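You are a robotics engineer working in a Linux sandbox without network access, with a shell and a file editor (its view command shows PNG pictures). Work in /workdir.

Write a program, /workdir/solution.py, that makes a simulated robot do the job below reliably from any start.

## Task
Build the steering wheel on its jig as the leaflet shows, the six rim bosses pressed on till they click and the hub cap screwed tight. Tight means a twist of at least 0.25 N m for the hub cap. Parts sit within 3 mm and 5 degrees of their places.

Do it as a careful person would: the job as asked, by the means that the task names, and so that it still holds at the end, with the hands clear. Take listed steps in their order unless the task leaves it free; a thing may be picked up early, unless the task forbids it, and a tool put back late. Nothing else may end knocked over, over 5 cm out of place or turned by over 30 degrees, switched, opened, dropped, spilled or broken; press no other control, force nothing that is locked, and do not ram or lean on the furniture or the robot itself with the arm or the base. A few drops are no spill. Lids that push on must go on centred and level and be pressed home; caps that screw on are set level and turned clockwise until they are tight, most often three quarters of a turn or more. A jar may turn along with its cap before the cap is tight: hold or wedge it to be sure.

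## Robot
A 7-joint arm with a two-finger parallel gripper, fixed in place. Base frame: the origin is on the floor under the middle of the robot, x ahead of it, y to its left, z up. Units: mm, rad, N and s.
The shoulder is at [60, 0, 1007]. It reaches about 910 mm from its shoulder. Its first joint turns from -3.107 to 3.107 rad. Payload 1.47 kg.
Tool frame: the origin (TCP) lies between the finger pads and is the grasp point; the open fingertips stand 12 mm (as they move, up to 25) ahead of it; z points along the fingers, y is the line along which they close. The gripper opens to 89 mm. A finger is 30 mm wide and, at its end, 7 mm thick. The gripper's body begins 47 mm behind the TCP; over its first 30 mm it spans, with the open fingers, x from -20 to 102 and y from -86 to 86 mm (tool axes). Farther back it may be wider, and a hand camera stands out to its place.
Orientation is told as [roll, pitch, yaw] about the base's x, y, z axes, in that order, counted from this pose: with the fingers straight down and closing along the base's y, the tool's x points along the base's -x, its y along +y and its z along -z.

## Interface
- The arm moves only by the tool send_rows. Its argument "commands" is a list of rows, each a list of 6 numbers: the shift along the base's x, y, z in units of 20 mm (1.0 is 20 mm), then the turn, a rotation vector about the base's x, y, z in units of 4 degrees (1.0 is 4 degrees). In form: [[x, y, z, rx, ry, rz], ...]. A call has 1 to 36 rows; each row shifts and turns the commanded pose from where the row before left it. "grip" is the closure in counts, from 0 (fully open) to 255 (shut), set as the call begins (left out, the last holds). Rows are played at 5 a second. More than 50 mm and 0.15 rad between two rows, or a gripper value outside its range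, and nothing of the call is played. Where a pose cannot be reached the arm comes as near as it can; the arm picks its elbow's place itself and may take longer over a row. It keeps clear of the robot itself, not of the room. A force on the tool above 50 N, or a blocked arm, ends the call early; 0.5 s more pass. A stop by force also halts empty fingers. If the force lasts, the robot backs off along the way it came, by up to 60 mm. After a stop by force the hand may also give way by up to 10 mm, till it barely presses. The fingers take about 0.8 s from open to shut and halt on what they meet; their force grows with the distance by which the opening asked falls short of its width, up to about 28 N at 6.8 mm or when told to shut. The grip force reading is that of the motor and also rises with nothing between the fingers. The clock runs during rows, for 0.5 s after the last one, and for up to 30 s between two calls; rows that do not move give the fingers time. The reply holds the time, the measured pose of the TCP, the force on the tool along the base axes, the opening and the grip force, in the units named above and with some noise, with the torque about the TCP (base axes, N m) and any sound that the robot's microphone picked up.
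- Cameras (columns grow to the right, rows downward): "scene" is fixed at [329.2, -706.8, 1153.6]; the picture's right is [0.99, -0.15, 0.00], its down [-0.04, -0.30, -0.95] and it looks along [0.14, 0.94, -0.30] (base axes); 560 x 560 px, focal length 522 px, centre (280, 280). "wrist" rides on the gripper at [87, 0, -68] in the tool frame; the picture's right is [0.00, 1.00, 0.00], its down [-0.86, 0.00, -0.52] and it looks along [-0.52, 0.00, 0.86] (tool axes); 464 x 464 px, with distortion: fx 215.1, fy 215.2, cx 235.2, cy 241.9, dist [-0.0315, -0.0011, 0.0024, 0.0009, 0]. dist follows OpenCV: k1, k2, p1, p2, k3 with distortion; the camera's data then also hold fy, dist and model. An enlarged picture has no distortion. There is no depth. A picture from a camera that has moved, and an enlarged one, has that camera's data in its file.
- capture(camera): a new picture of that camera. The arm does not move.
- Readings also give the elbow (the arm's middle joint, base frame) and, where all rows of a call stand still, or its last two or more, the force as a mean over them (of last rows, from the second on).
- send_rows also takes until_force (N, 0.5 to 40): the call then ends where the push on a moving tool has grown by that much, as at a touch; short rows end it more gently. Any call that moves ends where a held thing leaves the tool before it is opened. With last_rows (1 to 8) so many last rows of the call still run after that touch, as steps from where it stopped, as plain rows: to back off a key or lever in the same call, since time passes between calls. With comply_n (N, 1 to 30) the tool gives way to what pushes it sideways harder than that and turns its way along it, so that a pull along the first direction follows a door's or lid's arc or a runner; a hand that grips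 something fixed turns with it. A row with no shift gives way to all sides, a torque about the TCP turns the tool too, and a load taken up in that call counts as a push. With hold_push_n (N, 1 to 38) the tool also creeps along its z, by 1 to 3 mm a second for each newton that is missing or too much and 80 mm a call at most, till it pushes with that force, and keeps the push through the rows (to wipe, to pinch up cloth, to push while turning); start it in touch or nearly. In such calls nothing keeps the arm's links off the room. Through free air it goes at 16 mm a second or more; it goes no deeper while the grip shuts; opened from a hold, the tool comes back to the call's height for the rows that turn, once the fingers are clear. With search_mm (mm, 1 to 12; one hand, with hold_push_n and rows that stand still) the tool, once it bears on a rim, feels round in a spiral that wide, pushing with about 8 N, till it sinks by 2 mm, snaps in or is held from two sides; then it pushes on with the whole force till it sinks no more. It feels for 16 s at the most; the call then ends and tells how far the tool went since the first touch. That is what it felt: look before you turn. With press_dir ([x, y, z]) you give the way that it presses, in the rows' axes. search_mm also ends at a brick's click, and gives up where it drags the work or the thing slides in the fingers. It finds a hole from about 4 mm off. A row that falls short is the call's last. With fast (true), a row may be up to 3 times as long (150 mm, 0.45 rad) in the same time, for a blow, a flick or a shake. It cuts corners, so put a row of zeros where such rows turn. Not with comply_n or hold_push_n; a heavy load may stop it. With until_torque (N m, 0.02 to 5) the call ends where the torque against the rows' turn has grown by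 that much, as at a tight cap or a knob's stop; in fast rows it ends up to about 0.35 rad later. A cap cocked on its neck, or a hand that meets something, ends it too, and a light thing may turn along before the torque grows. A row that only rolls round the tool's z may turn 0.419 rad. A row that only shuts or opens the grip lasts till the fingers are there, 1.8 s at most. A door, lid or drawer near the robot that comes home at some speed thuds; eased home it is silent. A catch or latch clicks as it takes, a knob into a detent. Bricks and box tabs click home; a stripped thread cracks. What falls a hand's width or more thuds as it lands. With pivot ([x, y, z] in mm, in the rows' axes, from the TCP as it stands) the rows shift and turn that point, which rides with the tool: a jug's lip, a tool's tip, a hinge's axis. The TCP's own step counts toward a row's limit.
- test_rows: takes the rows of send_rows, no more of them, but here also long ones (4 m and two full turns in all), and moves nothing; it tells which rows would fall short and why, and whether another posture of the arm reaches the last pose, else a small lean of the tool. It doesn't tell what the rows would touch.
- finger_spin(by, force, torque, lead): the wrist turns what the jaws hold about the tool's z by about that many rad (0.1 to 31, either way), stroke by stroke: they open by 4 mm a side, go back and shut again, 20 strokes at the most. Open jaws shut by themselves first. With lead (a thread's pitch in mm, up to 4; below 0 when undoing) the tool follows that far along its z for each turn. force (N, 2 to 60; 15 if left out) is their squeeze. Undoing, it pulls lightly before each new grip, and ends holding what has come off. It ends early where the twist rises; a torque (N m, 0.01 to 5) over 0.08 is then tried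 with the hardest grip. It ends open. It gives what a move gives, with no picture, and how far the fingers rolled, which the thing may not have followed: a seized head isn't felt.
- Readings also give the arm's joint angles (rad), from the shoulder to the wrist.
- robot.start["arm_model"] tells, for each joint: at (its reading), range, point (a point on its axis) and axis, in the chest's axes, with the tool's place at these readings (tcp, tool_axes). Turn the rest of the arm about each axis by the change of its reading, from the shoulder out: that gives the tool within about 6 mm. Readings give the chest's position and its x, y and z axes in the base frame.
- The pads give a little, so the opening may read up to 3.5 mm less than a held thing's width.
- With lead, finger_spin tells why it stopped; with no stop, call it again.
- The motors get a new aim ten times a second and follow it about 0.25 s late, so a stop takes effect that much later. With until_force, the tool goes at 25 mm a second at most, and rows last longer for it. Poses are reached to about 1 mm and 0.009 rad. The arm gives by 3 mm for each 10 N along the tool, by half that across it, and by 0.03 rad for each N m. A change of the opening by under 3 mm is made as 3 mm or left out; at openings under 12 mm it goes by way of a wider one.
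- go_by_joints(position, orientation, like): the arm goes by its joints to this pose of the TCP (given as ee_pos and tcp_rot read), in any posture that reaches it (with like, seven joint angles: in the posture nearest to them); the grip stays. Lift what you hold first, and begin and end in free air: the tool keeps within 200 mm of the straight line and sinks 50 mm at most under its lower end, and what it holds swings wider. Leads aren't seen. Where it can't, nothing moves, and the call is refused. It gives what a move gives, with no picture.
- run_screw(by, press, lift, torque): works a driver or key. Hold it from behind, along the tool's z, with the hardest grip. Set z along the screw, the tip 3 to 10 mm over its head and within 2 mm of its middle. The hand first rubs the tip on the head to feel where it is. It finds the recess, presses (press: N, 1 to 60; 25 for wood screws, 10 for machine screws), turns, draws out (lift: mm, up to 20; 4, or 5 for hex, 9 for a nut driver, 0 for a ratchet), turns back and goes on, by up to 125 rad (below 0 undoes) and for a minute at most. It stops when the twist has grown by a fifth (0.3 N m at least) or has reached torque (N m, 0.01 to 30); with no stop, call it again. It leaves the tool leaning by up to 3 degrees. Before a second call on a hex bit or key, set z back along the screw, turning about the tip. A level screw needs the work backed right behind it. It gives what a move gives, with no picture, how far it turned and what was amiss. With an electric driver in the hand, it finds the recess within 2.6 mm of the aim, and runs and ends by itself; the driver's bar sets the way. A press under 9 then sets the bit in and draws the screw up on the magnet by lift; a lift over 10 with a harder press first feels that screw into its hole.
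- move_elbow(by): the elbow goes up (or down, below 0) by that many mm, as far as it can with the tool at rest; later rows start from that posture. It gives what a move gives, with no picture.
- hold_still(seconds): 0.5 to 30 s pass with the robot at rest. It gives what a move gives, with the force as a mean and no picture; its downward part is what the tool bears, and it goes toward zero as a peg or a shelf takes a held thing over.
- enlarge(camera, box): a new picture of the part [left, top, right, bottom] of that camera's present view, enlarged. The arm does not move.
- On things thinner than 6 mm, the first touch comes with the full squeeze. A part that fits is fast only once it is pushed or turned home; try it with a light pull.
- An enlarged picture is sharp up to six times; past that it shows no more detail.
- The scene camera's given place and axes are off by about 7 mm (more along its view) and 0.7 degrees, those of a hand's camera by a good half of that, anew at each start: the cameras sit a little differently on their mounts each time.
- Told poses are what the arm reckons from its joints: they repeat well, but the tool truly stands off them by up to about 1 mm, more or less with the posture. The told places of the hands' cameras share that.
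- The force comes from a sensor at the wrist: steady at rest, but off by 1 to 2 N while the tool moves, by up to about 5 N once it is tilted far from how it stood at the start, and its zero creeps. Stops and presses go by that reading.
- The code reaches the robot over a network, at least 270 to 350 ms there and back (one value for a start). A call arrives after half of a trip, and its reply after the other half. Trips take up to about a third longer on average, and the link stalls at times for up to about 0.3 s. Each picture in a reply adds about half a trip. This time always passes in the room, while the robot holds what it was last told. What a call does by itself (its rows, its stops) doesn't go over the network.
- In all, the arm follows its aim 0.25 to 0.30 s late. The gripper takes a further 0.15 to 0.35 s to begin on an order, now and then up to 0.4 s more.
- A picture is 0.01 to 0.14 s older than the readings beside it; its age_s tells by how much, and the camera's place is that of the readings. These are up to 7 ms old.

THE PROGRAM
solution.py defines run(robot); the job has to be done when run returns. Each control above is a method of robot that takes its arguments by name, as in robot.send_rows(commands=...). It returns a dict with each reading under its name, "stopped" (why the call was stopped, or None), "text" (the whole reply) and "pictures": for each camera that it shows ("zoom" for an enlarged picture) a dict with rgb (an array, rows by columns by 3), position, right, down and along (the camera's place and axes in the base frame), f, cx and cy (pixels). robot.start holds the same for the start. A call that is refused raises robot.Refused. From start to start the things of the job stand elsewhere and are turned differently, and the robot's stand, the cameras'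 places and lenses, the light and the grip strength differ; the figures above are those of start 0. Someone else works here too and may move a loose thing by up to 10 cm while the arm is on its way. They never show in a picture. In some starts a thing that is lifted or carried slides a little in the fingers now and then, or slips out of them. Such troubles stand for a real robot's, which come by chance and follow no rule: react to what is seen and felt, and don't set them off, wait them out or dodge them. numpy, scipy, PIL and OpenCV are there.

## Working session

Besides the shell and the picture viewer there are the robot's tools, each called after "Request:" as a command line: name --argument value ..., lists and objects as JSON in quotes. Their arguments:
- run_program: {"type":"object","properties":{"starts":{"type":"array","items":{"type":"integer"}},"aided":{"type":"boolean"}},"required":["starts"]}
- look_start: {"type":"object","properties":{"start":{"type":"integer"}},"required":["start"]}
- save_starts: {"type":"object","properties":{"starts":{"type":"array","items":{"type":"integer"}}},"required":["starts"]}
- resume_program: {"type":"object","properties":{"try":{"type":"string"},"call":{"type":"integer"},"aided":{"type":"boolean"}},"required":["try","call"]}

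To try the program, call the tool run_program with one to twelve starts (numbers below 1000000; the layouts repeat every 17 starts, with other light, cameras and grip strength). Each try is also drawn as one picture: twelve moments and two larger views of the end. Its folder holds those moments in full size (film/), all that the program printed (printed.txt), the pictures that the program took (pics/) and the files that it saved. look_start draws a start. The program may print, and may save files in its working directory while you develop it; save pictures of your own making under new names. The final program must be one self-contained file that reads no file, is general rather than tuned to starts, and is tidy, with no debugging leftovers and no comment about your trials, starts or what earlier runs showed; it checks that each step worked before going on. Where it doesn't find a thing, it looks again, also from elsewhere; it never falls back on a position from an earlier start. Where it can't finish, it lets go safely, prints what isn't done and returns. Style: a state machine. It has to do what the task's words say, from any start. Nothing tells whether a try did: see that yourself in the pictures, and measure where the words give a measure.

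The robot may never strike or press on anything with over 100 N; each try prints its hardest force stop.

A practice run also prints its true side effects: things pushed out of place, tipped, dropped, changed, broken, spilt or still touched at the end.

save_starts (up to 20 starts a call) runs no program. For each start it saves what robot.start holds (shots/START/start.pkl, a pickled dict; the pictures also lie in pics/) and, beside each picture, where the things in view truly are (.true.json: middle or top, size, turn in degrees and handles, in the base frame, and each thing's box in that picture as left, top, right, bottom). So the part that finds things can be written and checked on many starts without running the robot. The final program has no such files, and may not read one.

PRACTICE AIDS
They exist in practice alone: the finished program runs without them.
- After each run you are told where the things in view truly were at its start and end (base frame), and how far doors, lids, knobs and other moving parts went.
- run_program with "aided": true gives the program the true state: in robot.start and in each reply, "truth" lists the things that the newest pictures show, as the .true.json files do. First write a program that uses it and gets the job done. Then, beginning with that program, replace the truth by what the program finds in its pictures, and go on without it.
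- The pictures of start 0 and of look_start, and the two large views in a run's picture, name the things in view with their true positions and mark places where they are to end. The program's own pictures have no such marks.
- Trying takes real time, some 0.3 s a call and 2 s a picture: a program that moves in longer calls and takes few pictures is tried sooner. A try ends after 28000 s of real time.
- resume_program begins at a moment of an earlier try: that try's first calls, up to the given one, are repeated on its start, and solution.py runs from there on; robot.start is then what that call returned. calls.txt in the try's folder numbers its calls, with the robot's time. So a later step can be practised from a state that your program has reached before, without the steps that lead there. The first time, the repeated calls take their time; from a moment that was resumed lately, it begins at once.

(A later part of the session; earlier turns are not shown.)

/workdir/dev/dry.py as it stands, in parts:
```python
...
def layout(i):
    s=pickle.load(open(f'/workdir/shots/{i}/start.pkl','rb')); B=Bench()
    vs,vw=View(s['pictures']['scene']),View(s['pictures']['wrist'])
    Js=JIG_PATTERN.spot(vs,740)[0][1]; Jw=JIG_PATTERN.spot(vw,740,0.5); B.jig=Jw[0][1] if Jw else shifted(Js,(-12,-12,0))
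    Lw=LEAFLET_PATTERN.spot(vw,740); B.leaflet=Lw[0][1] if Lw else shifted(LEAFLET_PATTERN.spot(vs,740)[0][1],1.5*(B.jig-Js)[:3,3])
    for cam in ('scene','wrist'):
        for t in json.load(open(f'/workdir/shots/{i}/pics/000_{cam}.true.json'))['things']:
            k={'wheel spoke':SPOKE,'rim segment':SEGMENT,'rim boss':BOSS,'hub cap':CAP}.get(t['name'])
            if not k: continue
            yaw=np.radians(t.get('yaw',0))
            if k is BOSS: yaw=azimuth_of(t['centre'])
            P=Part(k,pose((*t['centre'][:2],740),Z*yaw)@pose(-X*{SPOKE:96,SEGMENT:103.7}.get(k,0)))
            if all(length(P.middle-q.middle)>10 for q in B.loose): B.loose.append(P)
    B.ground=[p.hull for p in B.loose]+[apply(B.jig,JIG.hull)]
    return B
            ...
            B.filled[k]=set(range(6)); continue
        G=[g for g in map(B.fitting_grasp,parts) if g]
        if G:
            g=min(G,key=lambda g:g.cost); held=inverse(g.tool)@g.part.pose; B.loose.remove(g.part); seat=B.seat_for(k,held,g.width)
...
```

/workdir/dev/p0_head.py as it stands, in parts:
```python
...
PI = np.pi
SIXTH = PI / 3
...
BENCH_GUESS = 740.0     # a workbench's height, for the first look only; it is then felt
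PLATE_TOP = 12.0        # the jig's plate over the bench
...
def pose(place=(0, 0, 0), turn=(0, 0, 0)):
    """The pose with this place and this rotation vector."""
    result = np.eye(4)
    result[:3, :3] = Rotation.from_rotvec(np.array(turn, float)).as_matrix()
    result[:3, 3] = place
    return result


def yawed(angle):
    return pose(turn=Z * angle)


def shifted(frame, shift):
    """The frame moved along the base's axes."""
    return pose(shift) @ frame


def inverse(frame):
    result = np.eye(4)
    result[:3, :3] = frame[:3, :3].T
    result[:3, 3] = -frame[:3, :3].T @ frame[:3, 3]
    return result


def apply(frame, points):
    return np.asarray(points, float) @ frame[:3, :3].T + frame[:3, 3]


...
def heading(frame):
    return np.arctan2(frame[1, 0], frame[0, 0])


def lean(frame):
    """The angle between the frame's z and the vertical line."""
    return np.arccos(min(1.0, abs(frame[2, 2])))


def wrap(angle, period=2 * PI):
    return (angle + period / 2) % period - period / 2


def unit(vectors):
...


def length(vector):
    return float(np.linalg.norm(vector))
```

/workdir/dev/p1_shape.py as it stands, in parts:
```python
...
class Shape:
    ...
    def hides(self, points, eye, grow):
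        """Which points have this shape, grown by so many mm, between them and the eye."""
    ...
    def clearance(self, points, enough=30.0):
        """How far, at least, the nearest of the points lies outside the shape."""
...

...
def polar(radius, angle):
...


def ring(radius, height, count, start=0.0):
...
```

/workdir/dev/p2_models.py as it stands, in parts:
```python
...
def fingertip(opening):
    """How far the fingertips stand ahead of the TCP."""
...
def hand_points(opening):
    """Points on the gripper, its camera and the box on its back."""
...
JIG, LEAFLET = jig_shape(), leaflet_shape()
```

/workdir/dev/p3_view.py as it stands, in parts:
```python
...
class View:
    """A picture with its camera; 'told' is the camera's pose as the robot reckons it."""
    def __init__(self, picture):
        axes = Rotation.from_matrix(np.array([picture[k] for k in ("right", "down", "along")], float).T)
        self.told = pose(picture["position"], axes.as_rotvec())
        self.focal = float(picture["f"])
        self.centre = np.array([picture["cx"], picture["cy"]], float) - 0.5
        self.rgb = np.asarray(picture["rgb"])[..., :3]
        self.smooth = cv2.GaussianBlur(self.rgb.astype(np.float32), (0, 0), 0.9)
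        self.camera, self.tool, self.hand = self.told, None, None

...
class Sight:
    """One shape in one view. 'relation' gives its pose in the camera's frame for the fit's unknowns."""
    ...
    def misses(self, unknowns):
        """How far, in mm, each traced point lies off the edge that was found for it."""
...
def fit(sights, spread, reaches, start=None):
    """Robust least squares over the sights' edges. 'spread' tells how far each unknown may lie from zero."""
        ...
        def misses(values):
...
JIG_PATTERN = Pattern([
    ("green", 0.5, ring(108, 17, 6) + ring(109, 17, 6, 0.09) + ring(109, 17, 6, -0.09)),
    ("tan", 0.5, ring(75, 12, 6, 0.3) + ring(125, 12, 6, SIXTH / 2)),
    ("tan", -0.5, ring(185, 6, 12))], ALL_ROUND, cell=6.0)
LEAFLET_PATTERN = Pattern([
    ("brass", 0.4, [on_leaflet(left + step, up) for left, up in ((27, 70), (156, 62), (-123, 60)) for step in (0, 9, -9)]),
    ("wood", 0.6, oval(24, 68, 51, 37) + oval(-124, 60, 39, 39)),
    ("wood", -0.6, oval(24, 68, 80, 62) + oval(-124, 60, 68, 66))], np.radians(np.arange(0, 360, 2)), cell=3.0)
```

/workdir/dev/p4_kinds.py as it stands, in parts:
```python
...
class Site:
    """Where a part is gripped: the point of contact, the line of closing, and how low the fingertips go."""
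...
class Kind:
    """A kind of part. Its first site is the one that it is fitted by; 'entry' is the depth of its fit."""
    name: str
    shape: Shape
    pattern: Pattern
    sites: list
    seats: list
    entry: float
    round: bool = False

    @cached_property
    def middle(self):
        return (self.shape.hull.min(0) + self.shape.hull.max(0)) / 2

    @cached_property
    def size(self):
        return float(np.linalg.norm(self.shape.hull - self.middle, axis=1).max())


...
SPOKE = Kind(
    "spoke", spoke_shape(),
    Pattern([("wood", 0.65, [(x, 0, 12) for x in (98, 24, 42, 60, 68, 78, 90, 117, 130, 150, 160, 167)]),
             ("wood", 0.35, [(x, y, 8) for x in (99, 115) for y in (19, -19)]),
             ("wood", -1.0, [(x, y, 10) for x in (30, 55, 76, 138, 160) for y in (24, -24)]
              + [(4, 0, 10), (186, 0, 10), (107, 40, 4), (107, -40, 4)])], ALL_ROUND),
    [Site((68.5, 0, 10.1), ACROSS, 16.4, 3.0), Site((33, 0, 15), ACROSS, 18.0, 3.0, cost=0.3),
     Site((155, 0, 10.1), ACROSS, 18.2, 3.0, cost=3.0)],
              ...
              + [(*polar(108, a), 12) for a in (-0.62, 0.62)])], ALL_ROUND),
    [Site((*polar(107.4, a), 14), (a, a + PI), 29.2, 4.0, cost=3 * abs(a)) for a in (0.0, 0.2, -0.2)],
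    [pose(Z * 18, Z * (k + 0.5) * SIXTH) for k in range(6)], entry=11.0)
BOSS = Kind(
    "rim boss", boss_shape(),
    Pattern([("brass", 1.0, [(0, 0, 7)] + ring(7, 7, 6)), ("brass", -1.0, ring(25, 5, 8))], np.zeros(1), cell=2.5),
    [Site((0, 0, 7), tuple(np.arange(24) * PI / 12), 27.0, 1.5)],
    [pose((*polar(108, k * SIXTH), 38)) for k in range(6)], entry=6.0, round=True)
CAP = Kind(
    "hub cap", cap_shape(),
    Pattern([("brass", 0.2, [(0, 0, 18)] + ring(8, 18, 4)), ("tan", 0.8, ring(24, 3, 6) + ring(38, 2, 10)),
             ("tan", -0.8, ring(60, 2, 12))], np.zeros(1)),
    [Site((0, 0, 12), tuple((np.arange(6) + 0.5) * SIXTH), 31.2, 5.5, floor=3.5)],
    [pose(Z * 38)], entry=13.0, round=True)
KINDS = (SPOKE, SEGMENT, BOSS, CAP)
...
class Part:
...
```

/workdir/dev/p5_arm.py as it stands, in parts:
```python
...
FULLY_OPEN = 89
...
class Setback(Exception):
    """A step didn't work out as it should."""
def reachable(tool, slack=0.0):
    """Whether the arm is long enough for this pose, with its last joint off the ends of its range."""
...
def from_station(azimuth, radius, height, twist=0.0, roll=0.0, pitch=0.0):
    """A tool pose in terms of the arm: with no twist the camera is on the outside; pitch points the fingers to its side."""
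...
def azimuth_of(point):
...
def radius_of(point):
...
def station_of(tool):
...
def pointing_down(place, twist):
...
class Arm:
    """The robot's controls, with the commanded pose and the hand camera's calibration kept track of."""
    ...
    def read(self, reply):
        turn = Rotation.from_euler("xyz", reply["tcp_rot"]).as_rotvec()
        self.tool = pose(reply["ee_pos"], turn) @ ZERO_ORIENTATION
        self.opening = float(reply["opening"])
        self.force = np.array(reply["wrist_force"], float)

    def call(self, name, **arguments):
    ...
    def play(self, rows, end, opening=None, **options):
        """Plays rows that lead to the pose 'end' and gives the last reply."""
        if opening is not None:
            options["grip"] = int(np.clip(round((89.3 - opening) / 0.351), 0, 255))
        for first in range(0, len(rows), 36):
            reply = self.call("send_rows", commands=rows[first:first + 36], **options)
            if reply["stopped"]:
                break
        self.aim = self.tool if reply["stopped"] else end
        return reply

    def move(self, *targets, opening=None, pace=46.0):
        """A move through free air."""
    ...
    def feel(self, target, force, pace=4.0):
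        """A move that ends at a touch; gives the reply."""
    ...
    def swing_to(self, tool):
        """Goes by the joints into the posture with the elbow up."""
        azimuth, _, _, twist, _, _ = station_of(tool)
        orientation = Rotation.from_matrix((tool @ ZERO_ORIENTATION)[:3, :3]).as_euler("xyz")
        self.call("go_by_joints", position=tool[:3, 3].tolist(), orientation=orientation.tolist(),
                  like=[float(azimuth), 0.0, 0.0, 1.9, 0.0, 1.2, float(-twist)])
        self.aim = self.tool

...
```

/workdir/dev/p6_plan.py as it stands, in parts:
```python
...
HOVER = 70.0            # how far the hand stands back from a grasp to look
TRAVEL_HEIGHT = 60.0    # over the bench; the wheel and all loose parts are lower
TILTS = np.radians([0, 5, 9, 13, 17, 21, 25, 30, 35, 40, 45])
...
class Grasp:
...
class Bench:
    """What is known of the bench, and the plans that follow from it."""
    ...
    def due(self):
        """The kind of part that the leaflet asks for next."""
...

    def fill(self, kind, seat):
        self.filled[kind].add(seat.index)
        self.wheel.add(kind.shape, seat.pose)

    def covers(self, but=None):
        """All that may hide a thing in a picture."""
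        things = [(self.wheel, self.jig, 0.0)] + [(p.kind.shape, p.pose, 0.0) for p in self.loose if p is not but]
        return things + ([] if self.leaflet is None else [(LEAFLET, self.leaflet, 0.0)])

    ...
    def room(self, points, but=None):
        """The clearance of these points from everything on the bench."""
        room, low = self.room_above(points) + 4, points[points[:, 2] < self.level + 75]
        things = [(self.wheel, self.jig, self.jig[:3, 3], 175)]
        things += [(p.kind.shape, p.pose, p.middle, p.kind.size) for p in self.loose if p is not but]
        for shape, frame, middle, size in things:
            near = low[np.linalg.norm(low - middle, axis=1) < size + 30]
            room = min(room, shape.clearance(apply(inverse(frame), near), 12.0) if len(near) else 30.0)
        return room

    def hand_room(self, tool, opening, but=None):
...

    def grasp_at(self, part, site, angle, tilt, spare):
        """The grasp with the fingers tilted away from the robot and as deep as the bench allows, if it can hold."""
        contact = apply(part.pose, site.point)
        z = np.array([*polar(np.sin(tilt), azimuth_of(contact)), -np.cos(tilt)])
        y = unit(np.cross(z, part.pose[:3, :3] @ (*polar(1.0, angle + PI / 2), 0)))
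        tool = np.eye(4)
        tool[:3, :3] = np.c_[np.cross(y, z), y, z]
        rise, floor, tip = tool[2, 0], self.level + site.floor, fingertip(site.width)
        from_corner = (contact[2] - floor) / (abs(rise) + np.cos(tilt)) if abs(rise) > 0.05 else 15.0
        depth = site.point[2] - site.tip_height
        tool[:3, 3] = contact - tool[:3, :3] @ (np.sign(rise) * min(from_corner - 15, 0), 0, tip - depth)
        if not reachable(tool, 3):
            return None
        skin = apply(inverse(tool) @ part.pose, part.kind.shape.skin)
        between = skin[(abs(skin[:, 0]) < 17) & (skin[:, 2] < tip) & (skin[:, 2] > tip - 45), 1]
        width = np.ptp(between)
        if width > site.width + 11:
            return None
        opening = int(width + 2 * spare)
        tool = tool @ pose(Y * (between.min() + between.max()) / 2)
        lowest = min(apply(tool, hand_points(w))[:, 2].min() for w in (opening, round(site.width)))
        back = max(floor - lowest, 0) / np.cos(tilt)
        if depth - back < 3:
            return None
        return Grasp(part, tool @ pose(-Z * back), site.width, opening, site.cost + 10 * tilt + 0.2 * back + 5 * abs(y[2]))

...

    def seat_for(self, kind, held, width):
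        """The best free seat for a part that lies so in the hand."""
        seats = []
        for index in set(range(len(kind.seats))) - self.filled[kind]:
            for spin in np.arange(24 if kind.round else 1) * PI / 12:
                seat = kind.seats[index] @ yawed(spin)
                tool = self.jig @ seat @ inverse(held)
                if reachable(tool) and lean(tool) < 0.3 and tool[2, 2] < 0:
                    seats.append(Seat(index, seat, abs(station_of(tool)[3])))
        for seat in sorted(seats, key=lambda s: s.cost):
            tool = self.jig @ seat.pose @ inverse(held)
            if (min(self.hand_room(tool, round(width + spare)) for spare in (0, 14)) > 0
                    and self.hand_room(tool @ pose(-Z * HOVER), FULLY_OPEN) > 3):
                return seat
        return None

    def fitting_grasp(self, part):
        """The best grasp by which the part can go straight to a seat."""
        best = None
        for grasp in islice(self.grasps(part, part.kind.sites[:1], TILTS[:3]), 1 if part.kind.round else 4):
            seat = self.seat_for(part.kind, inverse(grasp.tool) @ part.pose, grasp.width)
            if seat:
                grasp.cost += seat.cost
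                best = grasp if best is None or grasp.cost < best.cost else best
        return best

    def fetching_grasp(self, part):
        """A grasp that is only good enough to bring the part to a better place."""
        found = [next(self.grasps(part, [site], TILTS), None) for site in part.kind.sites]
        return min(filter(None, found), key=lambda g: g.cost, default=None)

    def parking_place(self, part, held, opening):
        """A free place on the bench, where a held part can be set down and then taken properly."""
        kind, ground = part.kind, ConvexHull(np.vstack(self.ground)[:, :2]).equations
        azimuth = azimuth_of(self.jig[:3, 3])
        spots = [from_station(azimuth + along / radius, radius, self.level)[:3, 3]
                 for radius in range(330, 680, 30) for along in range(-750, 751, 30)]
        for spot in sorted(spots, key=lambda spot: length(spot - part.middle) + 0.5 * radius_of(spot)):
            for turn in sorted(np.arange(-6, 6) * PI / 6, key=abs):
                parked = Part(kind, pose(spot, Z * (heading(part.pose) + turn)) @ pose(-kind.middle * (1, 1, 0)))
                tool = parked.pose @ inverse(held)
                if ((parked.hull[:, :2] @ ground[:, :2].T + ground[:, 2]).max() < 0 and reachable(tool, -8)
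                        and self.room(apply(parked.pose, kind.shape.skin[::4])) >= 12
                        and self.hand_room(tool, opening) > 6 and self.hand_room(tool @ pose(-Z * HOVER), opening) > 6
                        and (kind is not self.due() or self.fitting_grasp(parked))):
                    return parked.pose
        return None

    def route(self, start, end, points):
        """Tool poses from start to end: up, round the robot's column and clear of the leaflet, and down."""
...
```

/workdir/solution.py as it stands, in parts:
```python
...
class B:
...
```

View /tmp/a.png

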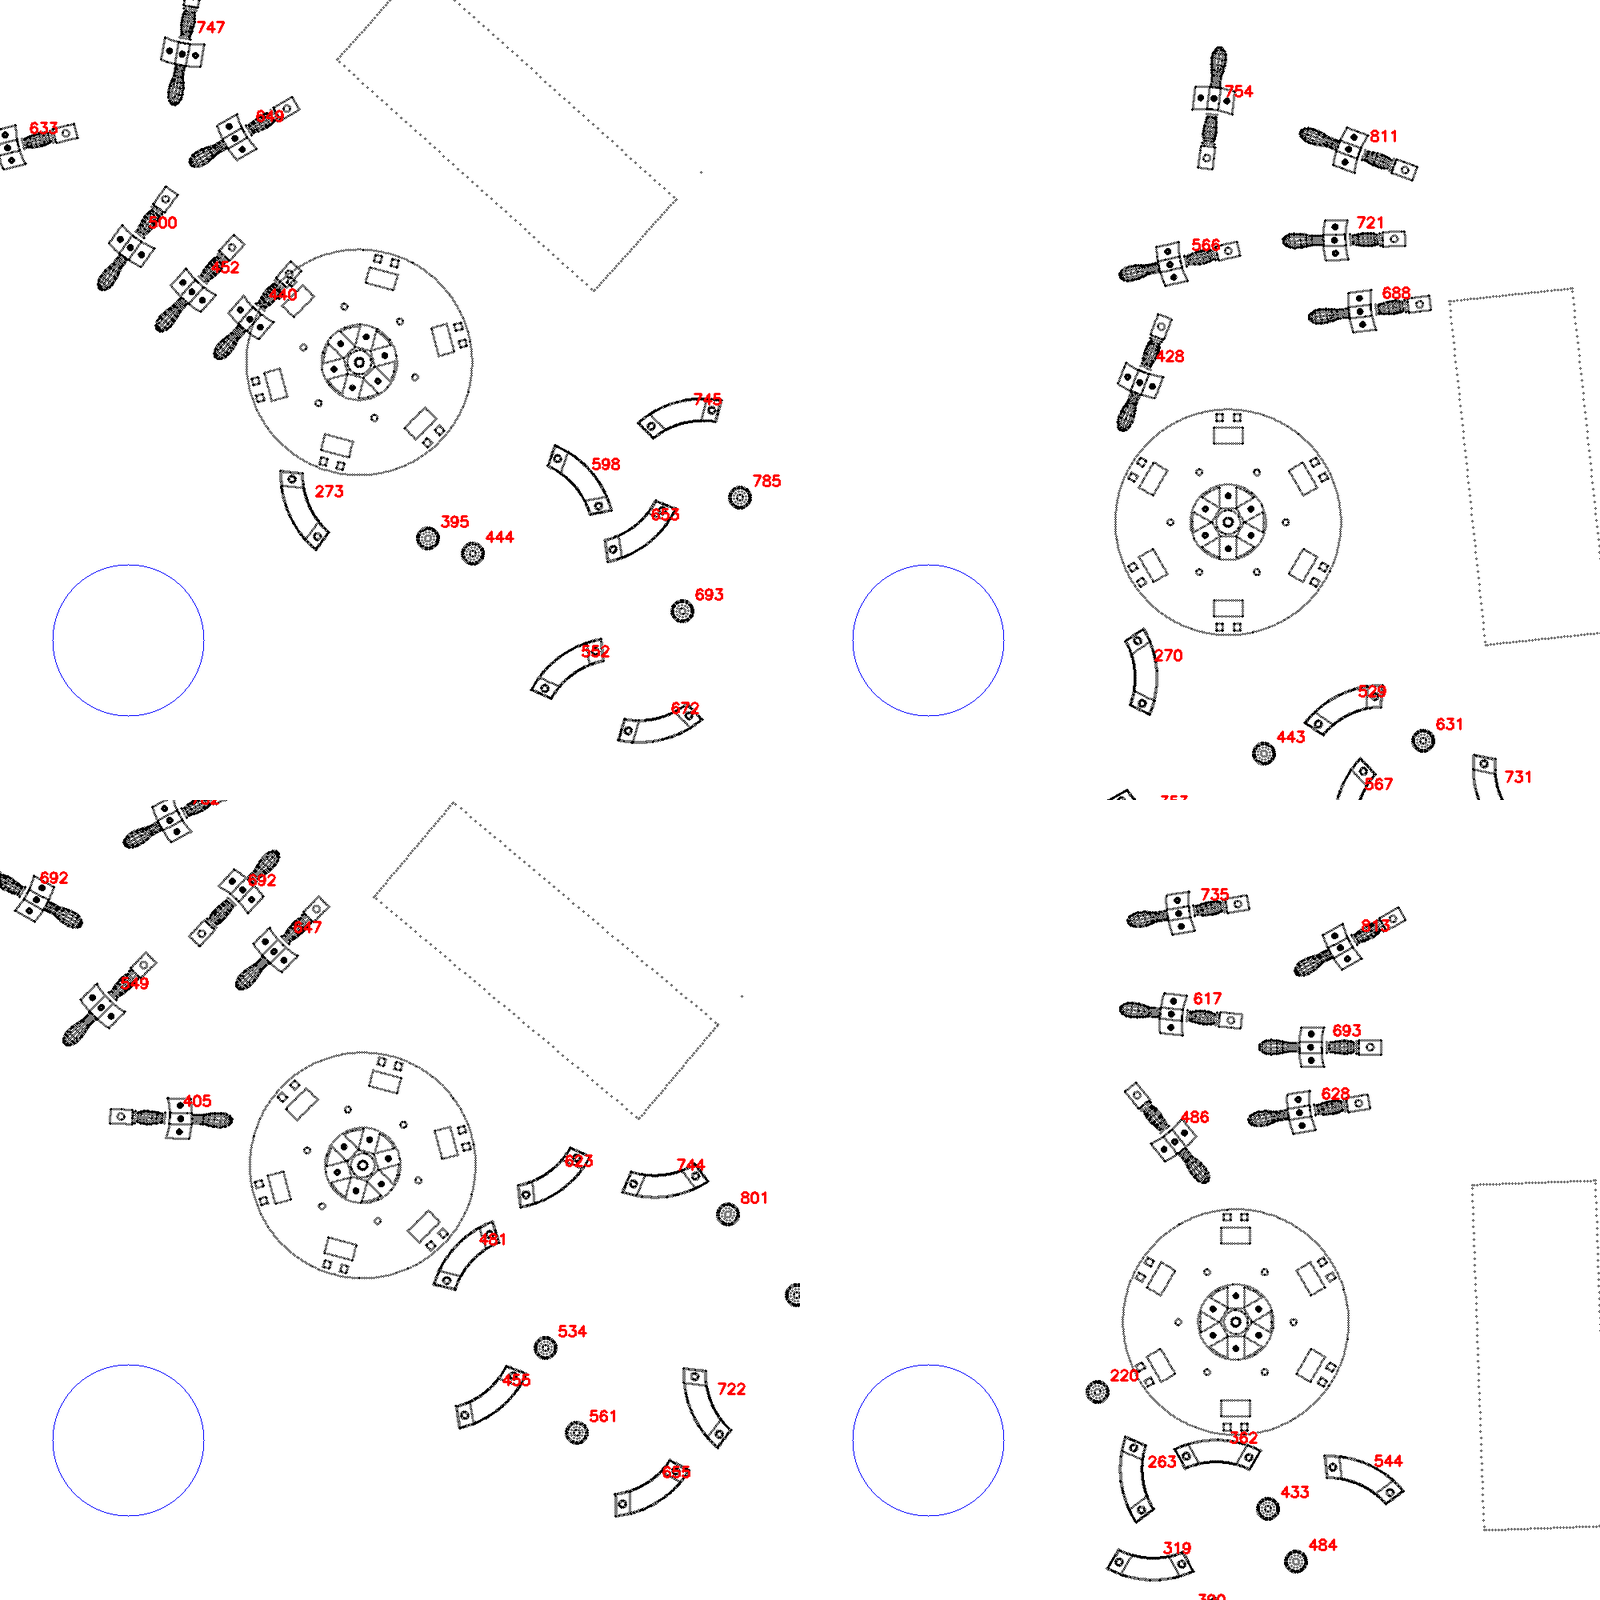

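```bash
cd /workdir/dev; python - <<'E'
s=open('p6_plan.py').read()
i,j=s.index('    def grasp_at('),s.index('    def seat_for(')
s=s[:i]+'''    def grasps_at(self, part, site, angle, z):
        """Grasps with the fingers along z: wide or narrow on their way in, as deep as the bench allows or shallower."""
        contact, tip, floor = apply(part.pose, site.point), fingertip(site.width), self.level + site.floor
        y = unit(np.cross(z, part.pose[:3, :3] @ (*polar(1.0, angle + PI / 2), 0)))
        tool = np.eye(4)
        tool[:3, :3] = np.c_[np.cross(y, z), y, z]
        rise, depth = tool[2, 0], site.point[2] - site.tip_height
        from_corner = (contact[2] - floor) / (abs(rise) - z[2]) if abs(rise) > 0.05 else 15.0
        tool[:3, 3] = contact - tool[:3, :3] @ (np.sign(rise) * min(from_corner - 15, 0), 0, tip - depth)
        if not reachable(tool, 3):
            return
        skin = apply(inverse(tool) @ part.pose, part.kind.shape.skin)
        between = skin[(abs(skin[:, 0]) < 17) & (skin[:, 2] < tip) & (skin[:, 2] > tip - 45), 1]
        if not len(between) or np.ptp(between) > site.width + 11:
            return
        tool = tool @ pose(Y * (between.min() + between.max()) / 2)
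        cost = site.cost + 10 * lean(tool) + 5 * abs(y[2]) + 0.3 * abs(station_of(tool)[3])
        for spare in (16, 8):
            opening = int(np.ptp(between) + spare)
            lowest = min(apply(tool, hand_points(width))[:, 2].min() for width in (opening, round(site.width)))
            least = max(floor - lowest, 0) / -z[2]
            for back in (least, least + 4, least + 9.5):
                if depth - back >= 2.5:
                    penalty = 8 / (depth - back) - 8 / depth + (16 - spare) / 12
                    yield Grasp(part, tool @ pose(-Z * back), site.width, opening, cost + penalty)

    def grasps(self, part, site, tilts):
        """The grasps within reach that meet nothing else, from the least tilt away from the robot on."""
        outward = azimuth_of(apply(part.pose, site.point))
        square = outward + wrap(heading(part.pose) + site.angles[0] - outward, PI / 2)
        for tilt in tilts:
            ways = [outward, square] if tilt and abs(square - outward) > 0.05 else [outward]
            found = [grasp for way in ways for angle in site.angles
                     for grasp in self.grasps_at(part, site, angle, np.array([*polar(np.sin(tilt), way), -np.cos(tilt)]))]
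            for grasp in sorted(found, key=lambda g: g.cost):
                steps = [(grasp.tool @ pose(-Z * back), grasp.opening) for back in (0, 12, 25, 45)]
                if (reachable(grasp.tool) and reachable(grasp.hover, 2)
                        and all(self.hand_room(*step, part) > 2.5 for step in steps + [(grasp.hover, FULLY_OPEN)])):
                    yield grasp

'''+s[j:]
s=s.replace("self.grasps(part, [site], TILTS)","self.grasps(part, site, TILTS)").replace("part.kind.sites[:1], TILTS[:3]), 1 if part.kind.round else 4)","part.kind.sites[0], TILTS[:3]), 2 if part.kind.round else 6)")
s=s.replace('''    def covers(self, but=None):''','''    def in_the_way(self, part):
        """Whether the part lies where the handle of a spoke is still to come."""
        skin = apply(inverse(self.jig) @ part.pose, part.kind.shape.skin)
        for index in set(range(6)) - self.filled[SPOKE]:
            x, y, _ = apply(yawed(-index * SIXTH), skin).T
            if ((x > 120) & (x < 182) & (abs(y) < 19)).any():
                return True
        return False

    def covers(self, but=None):''')
s=s.replace('''                        and self.room(apply(parked.pose, kind.shape.skin[::4])) >= 12
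''','''                        and np.linalg.norm((parked.hull - self.jig[:3, 3])[:, :2], axis=1).min() > 200
                        and self.room(apply(parked.pose, kind.shape.skin[::4])) >= 22
''').replace("shape.clearance(apply(inverse(frame), near), 12.0)","shape.clearance(apply(inverse(frame), near), 22.0)")
s=s.replace("range(330, 680, 30)","range(330, 650, 30)")
open('p6_plan.py','w').write(s)
s=open('p4_kinds.py').read()
s=s.replace("[Site((*polar(107.4, a), 14), (a, a + PI), 29.2, 4.0, cost=3 * abs(a)) for a in (0.0, 0.2, -0.2)]","[Site((*polar(107.4, a), 16), (a, a + PI), 29.2, 4.0, cost=4 * abs(a)) for a in (0.0, 0.18, -0.18, 0.34, -0.34)]")
s=s.replace("Site((33, 0, 15)","Site((33, 0, 16)")
open('p4_kinds.py','w').write(s)
s=open('dry.py').read()
s=s.replace("        G=[g for g in map(B.fitting_grasp,parts) if g]\n","        way=[p for p in B.loose if B.in_the_way(p) and p.kind is not k]\n        if way: parts=way; k=way[0].kind; log.append('WAY')\n        G=[] if way else [g for g in map(B.fitting_grasp,parts) if g]\n")
open('dry.py','w').write(s)
E
python dry.py $(seq 0 16) | sed -E 's/ [Ssb][0-9]+//g'
cat > p7_machine.py <<'E'


# ---------------------------------------------------------------- the state machine

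class State(Enum):
    FIND_JIG = auto()
    CALIBRATE = auto()
    SURVEY = auto()
    CHOOSE = auto()
    LOOK = auto()
    GRIP = auto()
    CARRY = auto()
    PARK = auto()
    INSERT = auto()
    PRESS = auto()
    TIGHTEN = auto()
    CHECK = auto()
    INSPECT = auto()
    RECOVER = auto()
    GIVE_UP = auto()
    DONE = auto()


LYING = (10, 10, 1e-3, 1e-5, 1e-5, 0.2)         # how freely a pose is fitted: shifts, then turns
ANYHOW = (5, 5, 5, 0.1, 0.1, 0.1)
IN_HAND = (4, 1.5, 4, 0.05, 0.15, 0.04)
COARSE, FINE = (8, 5, 3, 2, 1.2, 0.8), (3, 2, 1.2, 0.8)
GOOD_FIT = 0.55
MOST_SETBACKS = 40


def refine(view, shape, frame, about, spread, reaches, covers):
    """Fits a shape's pose by shifts and turns in the frame 'about'; gives the pose and its support."""
    local, camera = inverse(about) @ frame, inverse(view.camera) @ about
    sight = Sight(view, shape, lambda x: camera @ pose(x[:3], x[3:]) @ local, covers)
    x = fit([sight], spread, reaches)
    return about @ pose(x[:3], x[3:]) @ local, sight.support(x)


class Builder:
    def __init__(self, robot):
        self.arm, self.bench = Arm(robot), Bench()
        self.calibrated = False
        self.setbacks = 0
        self.grasp = self.held = self.seat = None
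        self.fetching = False

    def run(self):
        state = State.FIND_JIG
        while state is not State.DONE:
            try:
                state = getattr(self, state.name.lower())()
            except Setback as setback:
                print(f"{state.name}: {setback}")
                self.setbacks += 1
                if state is State.GIVE_UP:
                    break
                state = State.RECOVER if self.setbacks <= MOST_SETBACKS else State.GIVE_UP
        self.report()

    def report(self):
        for kind in KINDS:
            missing = len(kind.seats) - len(self.bench.filled[kind])
            print(f"{kind.name}: " + (f"NOT DONE, {missing} of {len(kind.seats)} not fitted" if missing else "done"))

    # ---- helpers

    def travel(self, tool, opening=None):
        points = hand_points(round(max(self.arm.opening, opening or 0)))
        if self.held is not None:
            points = np.vstack([points, apply(self.held, self.grasp.part.kind.shape.hull)])
        self.arm.move(*self.bench.route(self.arm.aim, tool, points), opening=opening)

    def refit(self, view, part, spread, reaches):
        """The part as the view shows it, and the support for that."""
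        covers = [view.hand, *self.bench.covers(but=part)]
        frame, support = refine(view, part.kind.shape, part.pose, pose(part.middle), spread, reaches, covers)
        if part.kind is BOSS:
            frame = frame @ yawed(azimuth_of(frame[:3, 3]) - heading(frame))
        return Part(part.kind, frame), support

    def scan(self):
        """Notes the loose parts in view that aren't known yet; each is proved in an enlarged picture."""
        bench, view = self.bench, self.arm.look()
        found = [(score, Part(kind, frame)) for kind in KINDS if bench.unaccounted(kind)
                 for score, frame in kind.pattern.spot(view, bench.level, 0.65)]
        found = [part for _, part in sorted(found, key=lambda pair: -pair[0]) if bench.could_lie(part, view)]
        while found:
            first = found[0]
            rivals = [part for part in found if length(part.middle - first.middle) < 0.6 * first.kind.size]
            tries = [Part(p.kind, p.pose @ yawed(turn)) for p in rivals[:4] for turn in p.kind.unseen_turns]
            close = self.arm.look(padded(np.vstack([part.hull for part in tries]), 10))
            best, support = max((self.refit(close, part, LYING, COARSE) for part in tries), key=lambda pair: pair[1])
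            if support > GOOD_FIT:
                bench.loose.append(best)
                bench.ground.append(best.hull)
            found = [part for part in found if part not in rivals and bench.could_lie(part, view)]

    def sense_hold(self, view):
        """Measures anew how the part lies in the hand."""
        kind, tool = self.grasp.part.kind, view.tool
        about = tool @ pose(Z * 17)
        frame, support = refine(view, kind.shape, tool @ self.held, about, IN_HAND, (5, *FINE), [view.hand])
        if support < GOOD_FIT:
            raise Setback(f"the {kind.name} isn't seen in the hand")
        self.held = inverse(tool) @ frame

    def held_part(self):
        return Part(self.grasp.part.kind, self.arm.tool @ self.held)

    def let_go(self):
        self.arm.grip(self.grasp.width + 14)
        self.held = None
        self.arm.move(self.arm.aim @ pose(-Z * 12), self.arm.aim @ pose(-Z * HOVER))

    # ---- states

    def find_jig(self):
        """Finds the jig in the fixed camera's picture, or else by looking round, and then from above."""
        arm, bench = self.arm, self.bench
        scene = View(arm.call("capture", camera="scene")["pictures"]["scene"])
        rough = [frame for _, frame in JIG_PATTERN.spot(scene, BENCH_GUESS)[:1]]
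        azimuths = [azimuth_of(frame[:3, 3]) for frame in rough]
        for azimuth in azimuths + [azimuth_of(arm.tool[:3, 3]) + turn for turn in (0, 0.6, -0.6, 1.2, -1.2)]:
            arm.swing_to(from_station(azimuth, 400, BENCH_GUESS + 300, pitch=0.3))
            found = JIG_PATTERN.spot(arm.look(), BENCH_GUESS, 0.7)
            if found:
                bench.jig = found[0][1]
                for _, leaflet in LEAFLET_PATTERN.spot(scene, BENCH_GUESS)[:len(rough)]:
                    bench.leaflet = shifted(leaflet, (bench.jig - rough[0])[:3, 3])
                return State.CALIBRATE
        print("The jig is not to be seen.")
        return State.GIVE_UP

    def calibrate(self):
        """Fits the jig and the camera's true place to views from all sides; a light touch gives the height."""
        arm, bench = self.arm, self.bench
        views = []
        for twist in (2.4, 1.2, 0.0, -1.2, -2.4):
            self.travel(pointing_down(bench.jig[:3, 3] + Z * 140, twist) @ pose(X * 15), FULLY_OPEN)
            views.append(arm.look(apply(bench.jig, JIG.hull)))

        def adjust(height_spread, reaches):
            jig, correction = bench.jig, arm.correction
            sights = [Sight(view, JIG, lambda x, told=view.told: inverse(told @ correction @ pose(x[4:7], x[7:]))
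                            @ jig @ pose(x[:3], Z * x[3]), [view.hand]) for view in views]
            x = fit(sights, (15, 15, height_spread, 0.1, 6, 6, 6, 0.012, 0.012, 0.012), reaches)
            bench.jig, arm.correction = jig @ pose(x[:3], Z * x[3]), correction @ pose(x[4:7], x[7:])
            for view in views:
                view.camera = view.told @ arm.correction
            return min(sight.support(x) for sight in sights)

        adjust(10, (14, 10, 7, 5, 3))
        if adjust(10, FINE) < GOOD_FIT:
            raise Setback("the jig doesn't match its pictures")
        spot = min(apply(bench.jig, ring(100, PLATE_TOP, 6, SIXTH / 2)), key=radius_of)
        touch = pointing_down(spot + Z * fingertip(0), 0.0)
        self.travel(shifted(touch, Z * 60), 0)
        arm.move(shifted(touch, Z * 25))
        if not arm.feel(shifted(touch, -Z * 25), 5, pace=2.5)["stopped"]:
            raise Setback("the jig's plate wasn't felt")
        bench.jig = shifted(bench.jig, Z * (arm.tool[2, 3] - touch[2, 3]))
        adjust(1e-3, COARSE)
        if adjust(1e-3, FINE) < GOOD_FIT:
            raise Setback("the jig's height doesn't match its pictures")
        bench.ground.append(apply(bench.jig, JIG.hull))
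        self.calibrated = True
        self.travel(from_station(azimuth_of(bench.jig[:3, 3]), 420, bench.level + 300, pitch=0.85), FULLY_OPEN)
        for _, leaflet in LEAFLET_PATTERN.spot(arm.look(), bench.level, 0.6)[:1]:
            bench.leaflet = leaflet
        return State.SURVEY

    def survey(self):
        """Looks over the bench from one place after another, till all parts are accounted for."""
        bench = self.bench
        middle = azimuth_of(bench.jig[:3, 3])
        stations = [(turn, 450, 310, 0.0, 0.4) for turn in (0, 0.45, 0.9, -0.45, -0.9)]
        stations += [(turn, 350, 260, 0.0, 0.0) for turn in (-1.3, -0.8, 0, 0.8, 1.3)]
        stations += [(turn, 520, 260, 0.0, 0.65) for turn in (0.9, 0.5, -0.5, -0.9)]
        for turn, radius, height, twist, pitch in stations:
            if not any(map(bench.unaccounted, KINDS)):
                break
            self.travel(from_station(middle + turn, radius, bench.level + height, twist, pitch=pitch), FULLY_OPEN)
            self.scan()
        if not any(part.kind is bench.due() for part in bench.loose):
            print(f"No further {bench.due().name} is to be found.")
            return State.GIVE_UP
        return State.CHOOSE

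    def choose(self):
        """Picks the next part and its grasp: one that can be fitted at once, or else one to be brought nearer."""
        bench, kind = self.bench, self.bench.due()
        if kind is None:
            return State.INSPECT
        parts = [part for part in bench.loose if part.kind is kind]
        if not parts:
            return State.SURVEY
        blocking = [part for part in bench.loose if bench.in_the_way(part)]
        for candidates, self.fetching in (([p for p in blocking if p in parts], False), (blocking, True),
                                          (parts, False), (parts, True)):
            plan = bench.fetching_grasp if self.fetching else bench.fitting_grasp
            self.grasp = min(filter(None, map(plan, candidates)), key=lambda grasp: grasp.cost, default=None)
            if self.grasp:
                return State.LOOK
        raise Setback(f"no {kind.name} can be gripped")

    def look(self):
        """Measures the chosen part from close by, since it may have been moved."""
        bench, grasp = self.bench, self.grasp
        self.travel(grasp.hover, FULLY_OPEN)
        part, support = self.refit(self.arm.look(padded(grasp.part.hull, 10)), grasp.part, LYING, (5, *FINE))
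        if support < GOOD_FIT:
            print(f"The {part.kind.name} isn't where it was.")
            bench.loose.remove(grasp.part)
            self.scan()
            return State.CHOOSE
        change = np.linalg.norm(part.hull - grasp.part.hull, axis=1).max()
        grasp.tool = part.pose @ inverse(grasp.part.pose) @ grasp.tool
        grasp.part.pose = part.pose
        fits = reachable(grasp.tool, 2) and bench.hand_room(grasp.tool, grasp.opening, grasp.part) > 1.5
        return State.GRIP if fits and change < 6 else State.CHOOSE

    def grip(self):
        arm, grasp = self.arm, self.grasp
        kind = grasp.part.kind
        arm.move(grasp.tool @ pose(-Z * 30), opening=grasp.opening, pace=14)
        arm.feel(grasp.tool, 6)
        if length((arm.tool - grasp.tool)[:3, 3]) > 2.5:
            raise Setback(f"the fingers met something on their way to the {kind.name}")
        arm.grip(0)
        if abs(arm.opening - grasp.width) > 4:
            raise Setback(f"the fingers closed to {arm.opening:.0f} mm, which is not on the {kind.name}")
        self.bench.loose.remove(grasp.part)
        self.held = inverse(arm.tool) @ grasp.part.pose
        arm.move(shifted(arm.aim, Z * 8), shifted(arm.aim, Z * 32), pace=12)
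        return State.CARRY

    def carry(self):
        """Checks the hold and takes the part to above its seat."""
        bench, kind = self.bench, self.grasp.part.kind
        self.sense_hold(self.arm.look(padded(self.held_part().hull, 6)))
        self.seat = None if self.fetching else bench.seat_for(kind, self.held, self.grasp.width)
        if self.seat is None:
            return State.PARK
        goal = bench.jig @ self.seat.pose
        self.travel(shifted(goal, Z * (bench.level + TRAVEL_HEIGHT - goal[2, 3])) @ inverse(self.held))
        return State.INSERT

    def park(self):
        """Sets the held part down on a free place."""
        arm, bench, kind = self.arm, self.bench, self.grasp.part.kind
        place = bench.parking_place(self.held_part(), self.held, round(self.grasp.width + 14))
        if place is None:
            raise Setback(f"there is no room to set the {kind.name} down")
        self.travel(shifted(place, Z * 32) @ inverse(self.held))
        self.sense_hold(arm.look(padded(self.held_part().hull, 6)))
        arm.move(shifted(place, Z * 30) @ inverse(self.held))
        arm.feel(shifted(place, -Z * 3) @ inverse(self.held), 5, pace=3)
        self.let_go()
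        part, support = self.refit(arm.look(padded(Part(kind, place).hull, 12)), Part(kind, place), LYING, COARSE)
        if support > GOOD_FIT:
            bench.loose.append(part)
        return State.CHOOSE

    def insert(self):
        """Lines the part up with its seat, as seen in one picture with it, and lowers it by feel."""
        arm, bench, kind = self.arm, self.bench, self.grasp.part.kind
        for _ in range(4):
            seated = Part(kind, bench.jig @ self.seat.pose)
            view = arm.look(padded(np.vstack([self.held_part().hull, seated.hull]), 45 - kind.size / 2))
            self.sense_hold(view)
            covers = [view.hand, (kind.shape, view.tool @ self.held, 1.5)]
            jig, support = refine(view, bench.wheel, bench.jig, pose(seated.middle), (1.5, 1.5, 1e-3, 1e-5, 1e-5, 0.005),
                                  FINE[1:], covers)
            goal = (jig if support > 0.4 else bench.jig) @ self.seat.pose
            above = shifted(goal, Z * (kind.entry + 4))
            miss = np.linalg.norm(self.held_part().hull - Part(kind, above).hull, axis=1).max()
            target = above @ inverse(self.held) @ inverse(arm.tool) @ arm.aim
            if miss < 1.2:
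                break
            arm.move(shifted(target, Z * max(arm.aim[2, 3] - target[2, 3] - 6, 0)), target, pace=10)
        arm.move(target)
        if kind is BOSS:
            return State.PRESS
        arm.feel(shifted(target, -Z * (kind.entry + 6)), 10, pace=1.5)
        gap = self.held_part().middle[2] - seated.middle[2]
        if kind is CAP:
            return State.TIGHTEN
        if gap > 2:
            raise Setback(f"the {kind.name} stands {gap:.1f} mm over its seat")
        self.let_go()
        return State.CHECK

    def press(self):
        arm = self.arm
        arm.feel(shifted(arm.aim, -Z * 28), 36, pace=1.0)
        self.let_go()
        return State.CHECK

    def tighten(self):
        arm = self.arm
        for _ in range(3):
            arm.call("finger_spin", by=6.0, force=28, torque=0.35, lead=1.5)
        arm.aim = arm.tool
        self.let_go()
        return State.CHECK

    def check(self):
        """Proves in a picture that the part sits on its seat."""
        bench, kind = self.bench, self.grasp.part.kind
        seated = Part(kind, bench.jig @ self.seat.pose)
        self.arm.grip(FULLY_OPEN)
        part, support = self.refit(self.arm.look(padded(seated.hull, 8)), seated, ANYHOW, FINE)
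        if support < 0.45 or length(part.middle - seated.middle) > 3 or lean(part.pose) > 0.08:
            print(f"the {kind.name} isn't seen on its seat")
        bench.fill(kind, self.seat)
        return State.CHOOSE

    def inspect(self):
        self.travel(from_station(azimuth_of(self.bench.jig[:3, 3]), 400, self.bench.level + 220, pitch=0.3), FULLY_OPEN)
        self.arm.look(apply(self.bench.jig, self.bench.wheel.hull))
        return State.DONE

    def recover(self):
        return State.GIVE_UP

    def give_up(self):
        return State.DONE


def run(robot):
    Builder(robot).run()
E
python - <<'E'
s=open('/workdir/dev/p6_plan.py').read()
s=s.replace('''    def fill(self, kind, seat):''','''    def unaccounted(self, kind):
        return len(kind.seats) > len(self.filled[kind]) + sum(part.kind is kind for part in self.loose)

    def could_lie(self, part, view):
        """Whether a part that seems to be there is neither a known thing nor a drawing on the leaflet."""
        middle = part.middle[None]
        if self.leaflet is not None:
            into = inverse(self.leaflet)
            if LEAFLET.hides(apply(into, middle), (into @ view.camera)[:3, 3], 0)[0]:
                return False
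        return self.unaccounted(part.kind) and radius_of(part.middle) < 930 and self.room(middle) > 6

    def fill(self, kind, seat):''')
open('/workdir/dev/p6_plan.py','w').write(s)
s=open('/workdir/dev/p4_kinds.py').read()
s=s.replace("    round: bool = False\n","    round: bool = False\n    unseen_turns: tuple = (0.0,)\n").replace("entry=13.0, round=True)","entry=13.0, round=True, unseen_turns=(0.0, 0.35, -0.35))")
open('/workdir/dev/p4_kinds.py','w').write(s)
s=open('/workdir/dev/p0_head.py').read()
s+='''

def padded(points, margin):
    """The points, each also moved by the margin to four sides."""
    return np.vstack([points + margin * way for way in (X, -X, Y, -Y)])
'''
open('/workdir/dev/p0_head.py','w').write(s)
E
cat > p9_debug.py <<'E'


# ================================================================ DEVELOPMENT HOOKS
import sys as _sys, time as _time, pickle as _pickle, traceback as _tb
np.set_printoptions(suppress=True, precision=2, linewidth=200)
_N = {"call": 0, "fit": 0, "t0": _time.time(), "clock": 0, "state": ""}
_call0, _refine0, _fit0 = Arm.call, refine, fit
_LAST = {}


def _call(self, name, **k):
    r = _call0(self, name, **k)
    _N["call"] += 1
    _N["clock"] = r.get("clock", _N["clock"])
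    if name not in ("enlarge", "capture"):
        opts = {a: b for a, b in k.items() if a not in ("commands", "like", "orientation", "position")}
        extra = [l for l in r["text"].split("\n") if not l.startswith(("chest", "elbow", "joint", "clock", "ee_pos", "tcp_rot", "wrist_force", "moment", "opening", "finger_force", "mean force"))]
        print(f"   #{_N['call']} t{_N['clock']:.0f} {name[:5]} {len(k.get('commands', []))} {opts} p{np.array(r['ee_pos'])} F{np.array(r['wrist_force'])} Mz{r['moment'][2]} op{r['opening']} q7 {r['joint angles'][6]} {' | '.join(extra)[:400]}")
    return r


def _fit(sights, spread, reaches, start=None):
    x = _fit0(sights, spread, reaches, start)
    _LAST["s"], _LAST["x"] = sights, x
    if len(sights) > 1:
        print("   calib", np.round(x, 4).tolist(), [round(s.support(x), 2) for s in sights])
    return x


def _refine(view, shape, frame, about, spread, reaches, covers):
    f, sup = _refine0(view, shape, frame, about, spread, reaches, covers)
    _N["fit"] += 1
    x, s = _LAST["x"], _LAST["s"][0]
    name = next((k.name.split()[-1] for k in KINDS if k.shape is shape), "wheel")
    print(f"   fit{_N['fit']} {name} sup {sup:.2f} n{len(s.points)} d{x[:3]} r{np.degrees(x[3:])} at{f[:3, 3]}")
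    im = np.clip((view.rgb / 255.0) ** 0.75 * 255, 0, 255).astype(np.uint8)
    if len(s.points):
        px, m = s.place(x)[0], abs(s.misses(x))
        for p, t, e, sc in zip(px, s.trust, m, s.scale):
            cv2.circle(im, tuple(np.round(p * 16).astype(int).tolist()), 12, (0, 255, 0) if t > 0 and e < max(0.6, 1 / sc) else (255, 0, 255), -1, cv2.LINE_AA, 4)
    cv2.putText(im, f"{_N['fit']} {_N['state']} {sup:.2f}", (4, 16), 0, 0.55, (255, 255, 0), 2)
    cv2.imwrite(f"fit{_N['fit']:04d}.jpg", im[..., ::-1])
    return f, sup


Arm.call, refine, fit = _call, _refine, _fit


def _wrap_state(name):
    inner = getattr(Builder, name)

    def outer(self):
        _N["state"] = name
        g = self.grasp
        info = ""
        if name == "look":
            info = f"{g.part.kind.name} at {g.part.middle} r{radius_of(g.part.middle):.0f} fetch {self.fetching} lean {np.degrees(lean(g.tool)):.0f} twist {station_of(g.tool)[3]:.2f} open {g.opening} site {apply(inverse(g.part.pose) @ g.tool, Z * fingertip(g.width))}"
        if name == "insert":
            info = f"seat {self.seat.index} twist {station_of(self.arm.tool)[3]:.2f}"
        print(f"== {name} real {_time.time() - _N['t0']:.0f} {info}")
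        try:
            return inner(self)
        except Setback:
            raise
        except Exception:
            _tb.print_exc(file=_sys.stdout)
            raise
    setattr(Builder, name, outer)


for _s in State:
    if _s is not State.DONE:
        _wrap_state(_s.name.lower())
E
cat > build.sh <<'E'
#!/bin/bash
# usage: build.sh [final | extra files]
cd /workdir/dev
cat p0_head.py p1_shape.py p2_models.py p3_view.py p4_kinds.py p5_arm.py p6_plan.py p7_machine.py > /tmp/sol.py
if [ "$1" != final ]; then cat p9_debug.py "$@" >> /tmp/sol.py; fi
python -c "import ast;ast.parse(open('/tmp/sol.py').read())" && cp /tmp/sol.py /workdir/solution.py && wc -l /workdir/solution.py
E
chmod +x build.sh
cat > x_few.py <<'E'
_due0 = Bench.due
def _due(self):
    for kind, n in ((SPOKE, 2), (CAP, 1)):
        if len(self.filled[kind]) < n:
            return kind
Bench.due = _due
E
./build.sh x_few.py; python -c "import sys; sys.path.insert(0,'/workdir'); import solution"
```

```text
0 1.5s [spoke r789 tilt21 roll-21 tw-1.4 at[33.  2. 14.] op39 ->r630]
1 1.7s [spoke r744 tilt17 roll0 tw0.5 at[60.  0. 10.] op34 ->r630]
2 1.8s
3 1.4s [spoke r775 tilt13 roll13 tw1.5 at[33.  0. 11.] op37 ->r630] [rim boss r819 tilt30 roll-0 tw-0.0 at[ 9.  0. 13.] op43 ->r630]
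4 1.4s [spoke r795 tilt5 roll0 tw-0.1 at[35. -0.  8.] op34 ->r630] [spoke r739 tilt0 roll0 tw-0.8 at[155.  -0.   8.] op34 ->r630]
5 1.3s [rim segment r775 tilt9 roll-0 tw0.2 at[102. -33.   9.] op45 ->r630] [rim boss r783 tilt21 roll-0 tw0.0 at[10. -0. 11.] op43 ->r630]
6 1.4s WAY [rim segment r479 tilt0 roll0 tw0.2 at[107.  -0.   9.] op45 ->r480] [rim boss r821 tilt30 roll-0 tw0.0 at[ 9. -0. 13.] op43 ->r630]
7 1.4s WAY [rim segment r340 tilt0 roll0 tw-0.1 at[107.   0.   9.] op45 ->r540] [rim segment r793 tilt17 roll-16 tw-1.3 at[108.   1.  14.] op49 ->r630] [rim boss r760 tilt13 roll-0 tw-0.0 at[10.  0.  9.] op43 ->r630]
8 1.4s [spoke r761 tilt0 roll0 tw-0.3 at[155.  -0.   8.] op34 ->r630] [rim segment r784 tilt13 roll8 tw0.6 at[102. -33.  11.] op47 ->r630]
9 3.0s [spoke r747 tilt17 roll0 tw-0.1 at[60.  0. 10.] op34 ->r630] [spoke r440 tilt0 roll0 tw-0.4 at[155.   0.   8.] op26 ->r420] [rim segment r273 tilt0 roll0 tw-1.5 at[106.  19.   9.] op45 ->r330] [rim boss r785 tilt21 roll-0 tw0.0 at[10. -0. 11.] op43 ->r630]
10 1.2s [spoke r754 tilt0 roll0 tw0.4 at[33. -0.  8.] op34 ->r630] NO GRASP spoke [812]
11 1.7s WAY [rim segment r482 tilt0 roll0 tw-0.0 at[101. -36.   9.] op45 ->r480] [spoke r783 tilt9 roll-8 tw-1.1 at[148.  -0.  10.] op34 ->r630] [rim boss r801 tilt25 roll-0 tw-0.0 at[10. -0. 12.] op43 ->r630] [rim boss r855 tilt45 roll-0 tw-0.0 at[ 7.  0. 15.] op42 ->r630]
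12 1.4s WAY [rim segment r226 tilt0 roll0 tw1.2 at[107.  -0.   9.] op45 ->r360] [spoke r781 tilt9 roll-0 tw0.7 at[147.  -0.   9.] op34 ->r630] [spoke r838 tilt17 roll-0 tw0.2 at[147.   0.  10.] op34 ->r630]
13 1.5s [rim boss r759 tilt13 roll-0 tw-0.0 at[10. -0.  9.] op43 ->r630]
14 2.3s WAY [rim segment r220 tilt0 roll0 tw0.0 at[0. 0. 6.] op43 ->r454] WAY [rim segment r362 tilt0 roll0 tw0.4 at[101.  36.   9.] op45 ->r390] [spoke r814 tilt13 roll0 tw-0.4 at[147.   0.  10.] op34 ->r630]
15 1.5s [rim segment r770 tilt9 roll5 tw0.7 at[102. -33.  10.] op46 ->r630]
16 1.5s
1408 /workdir/solution.py
```

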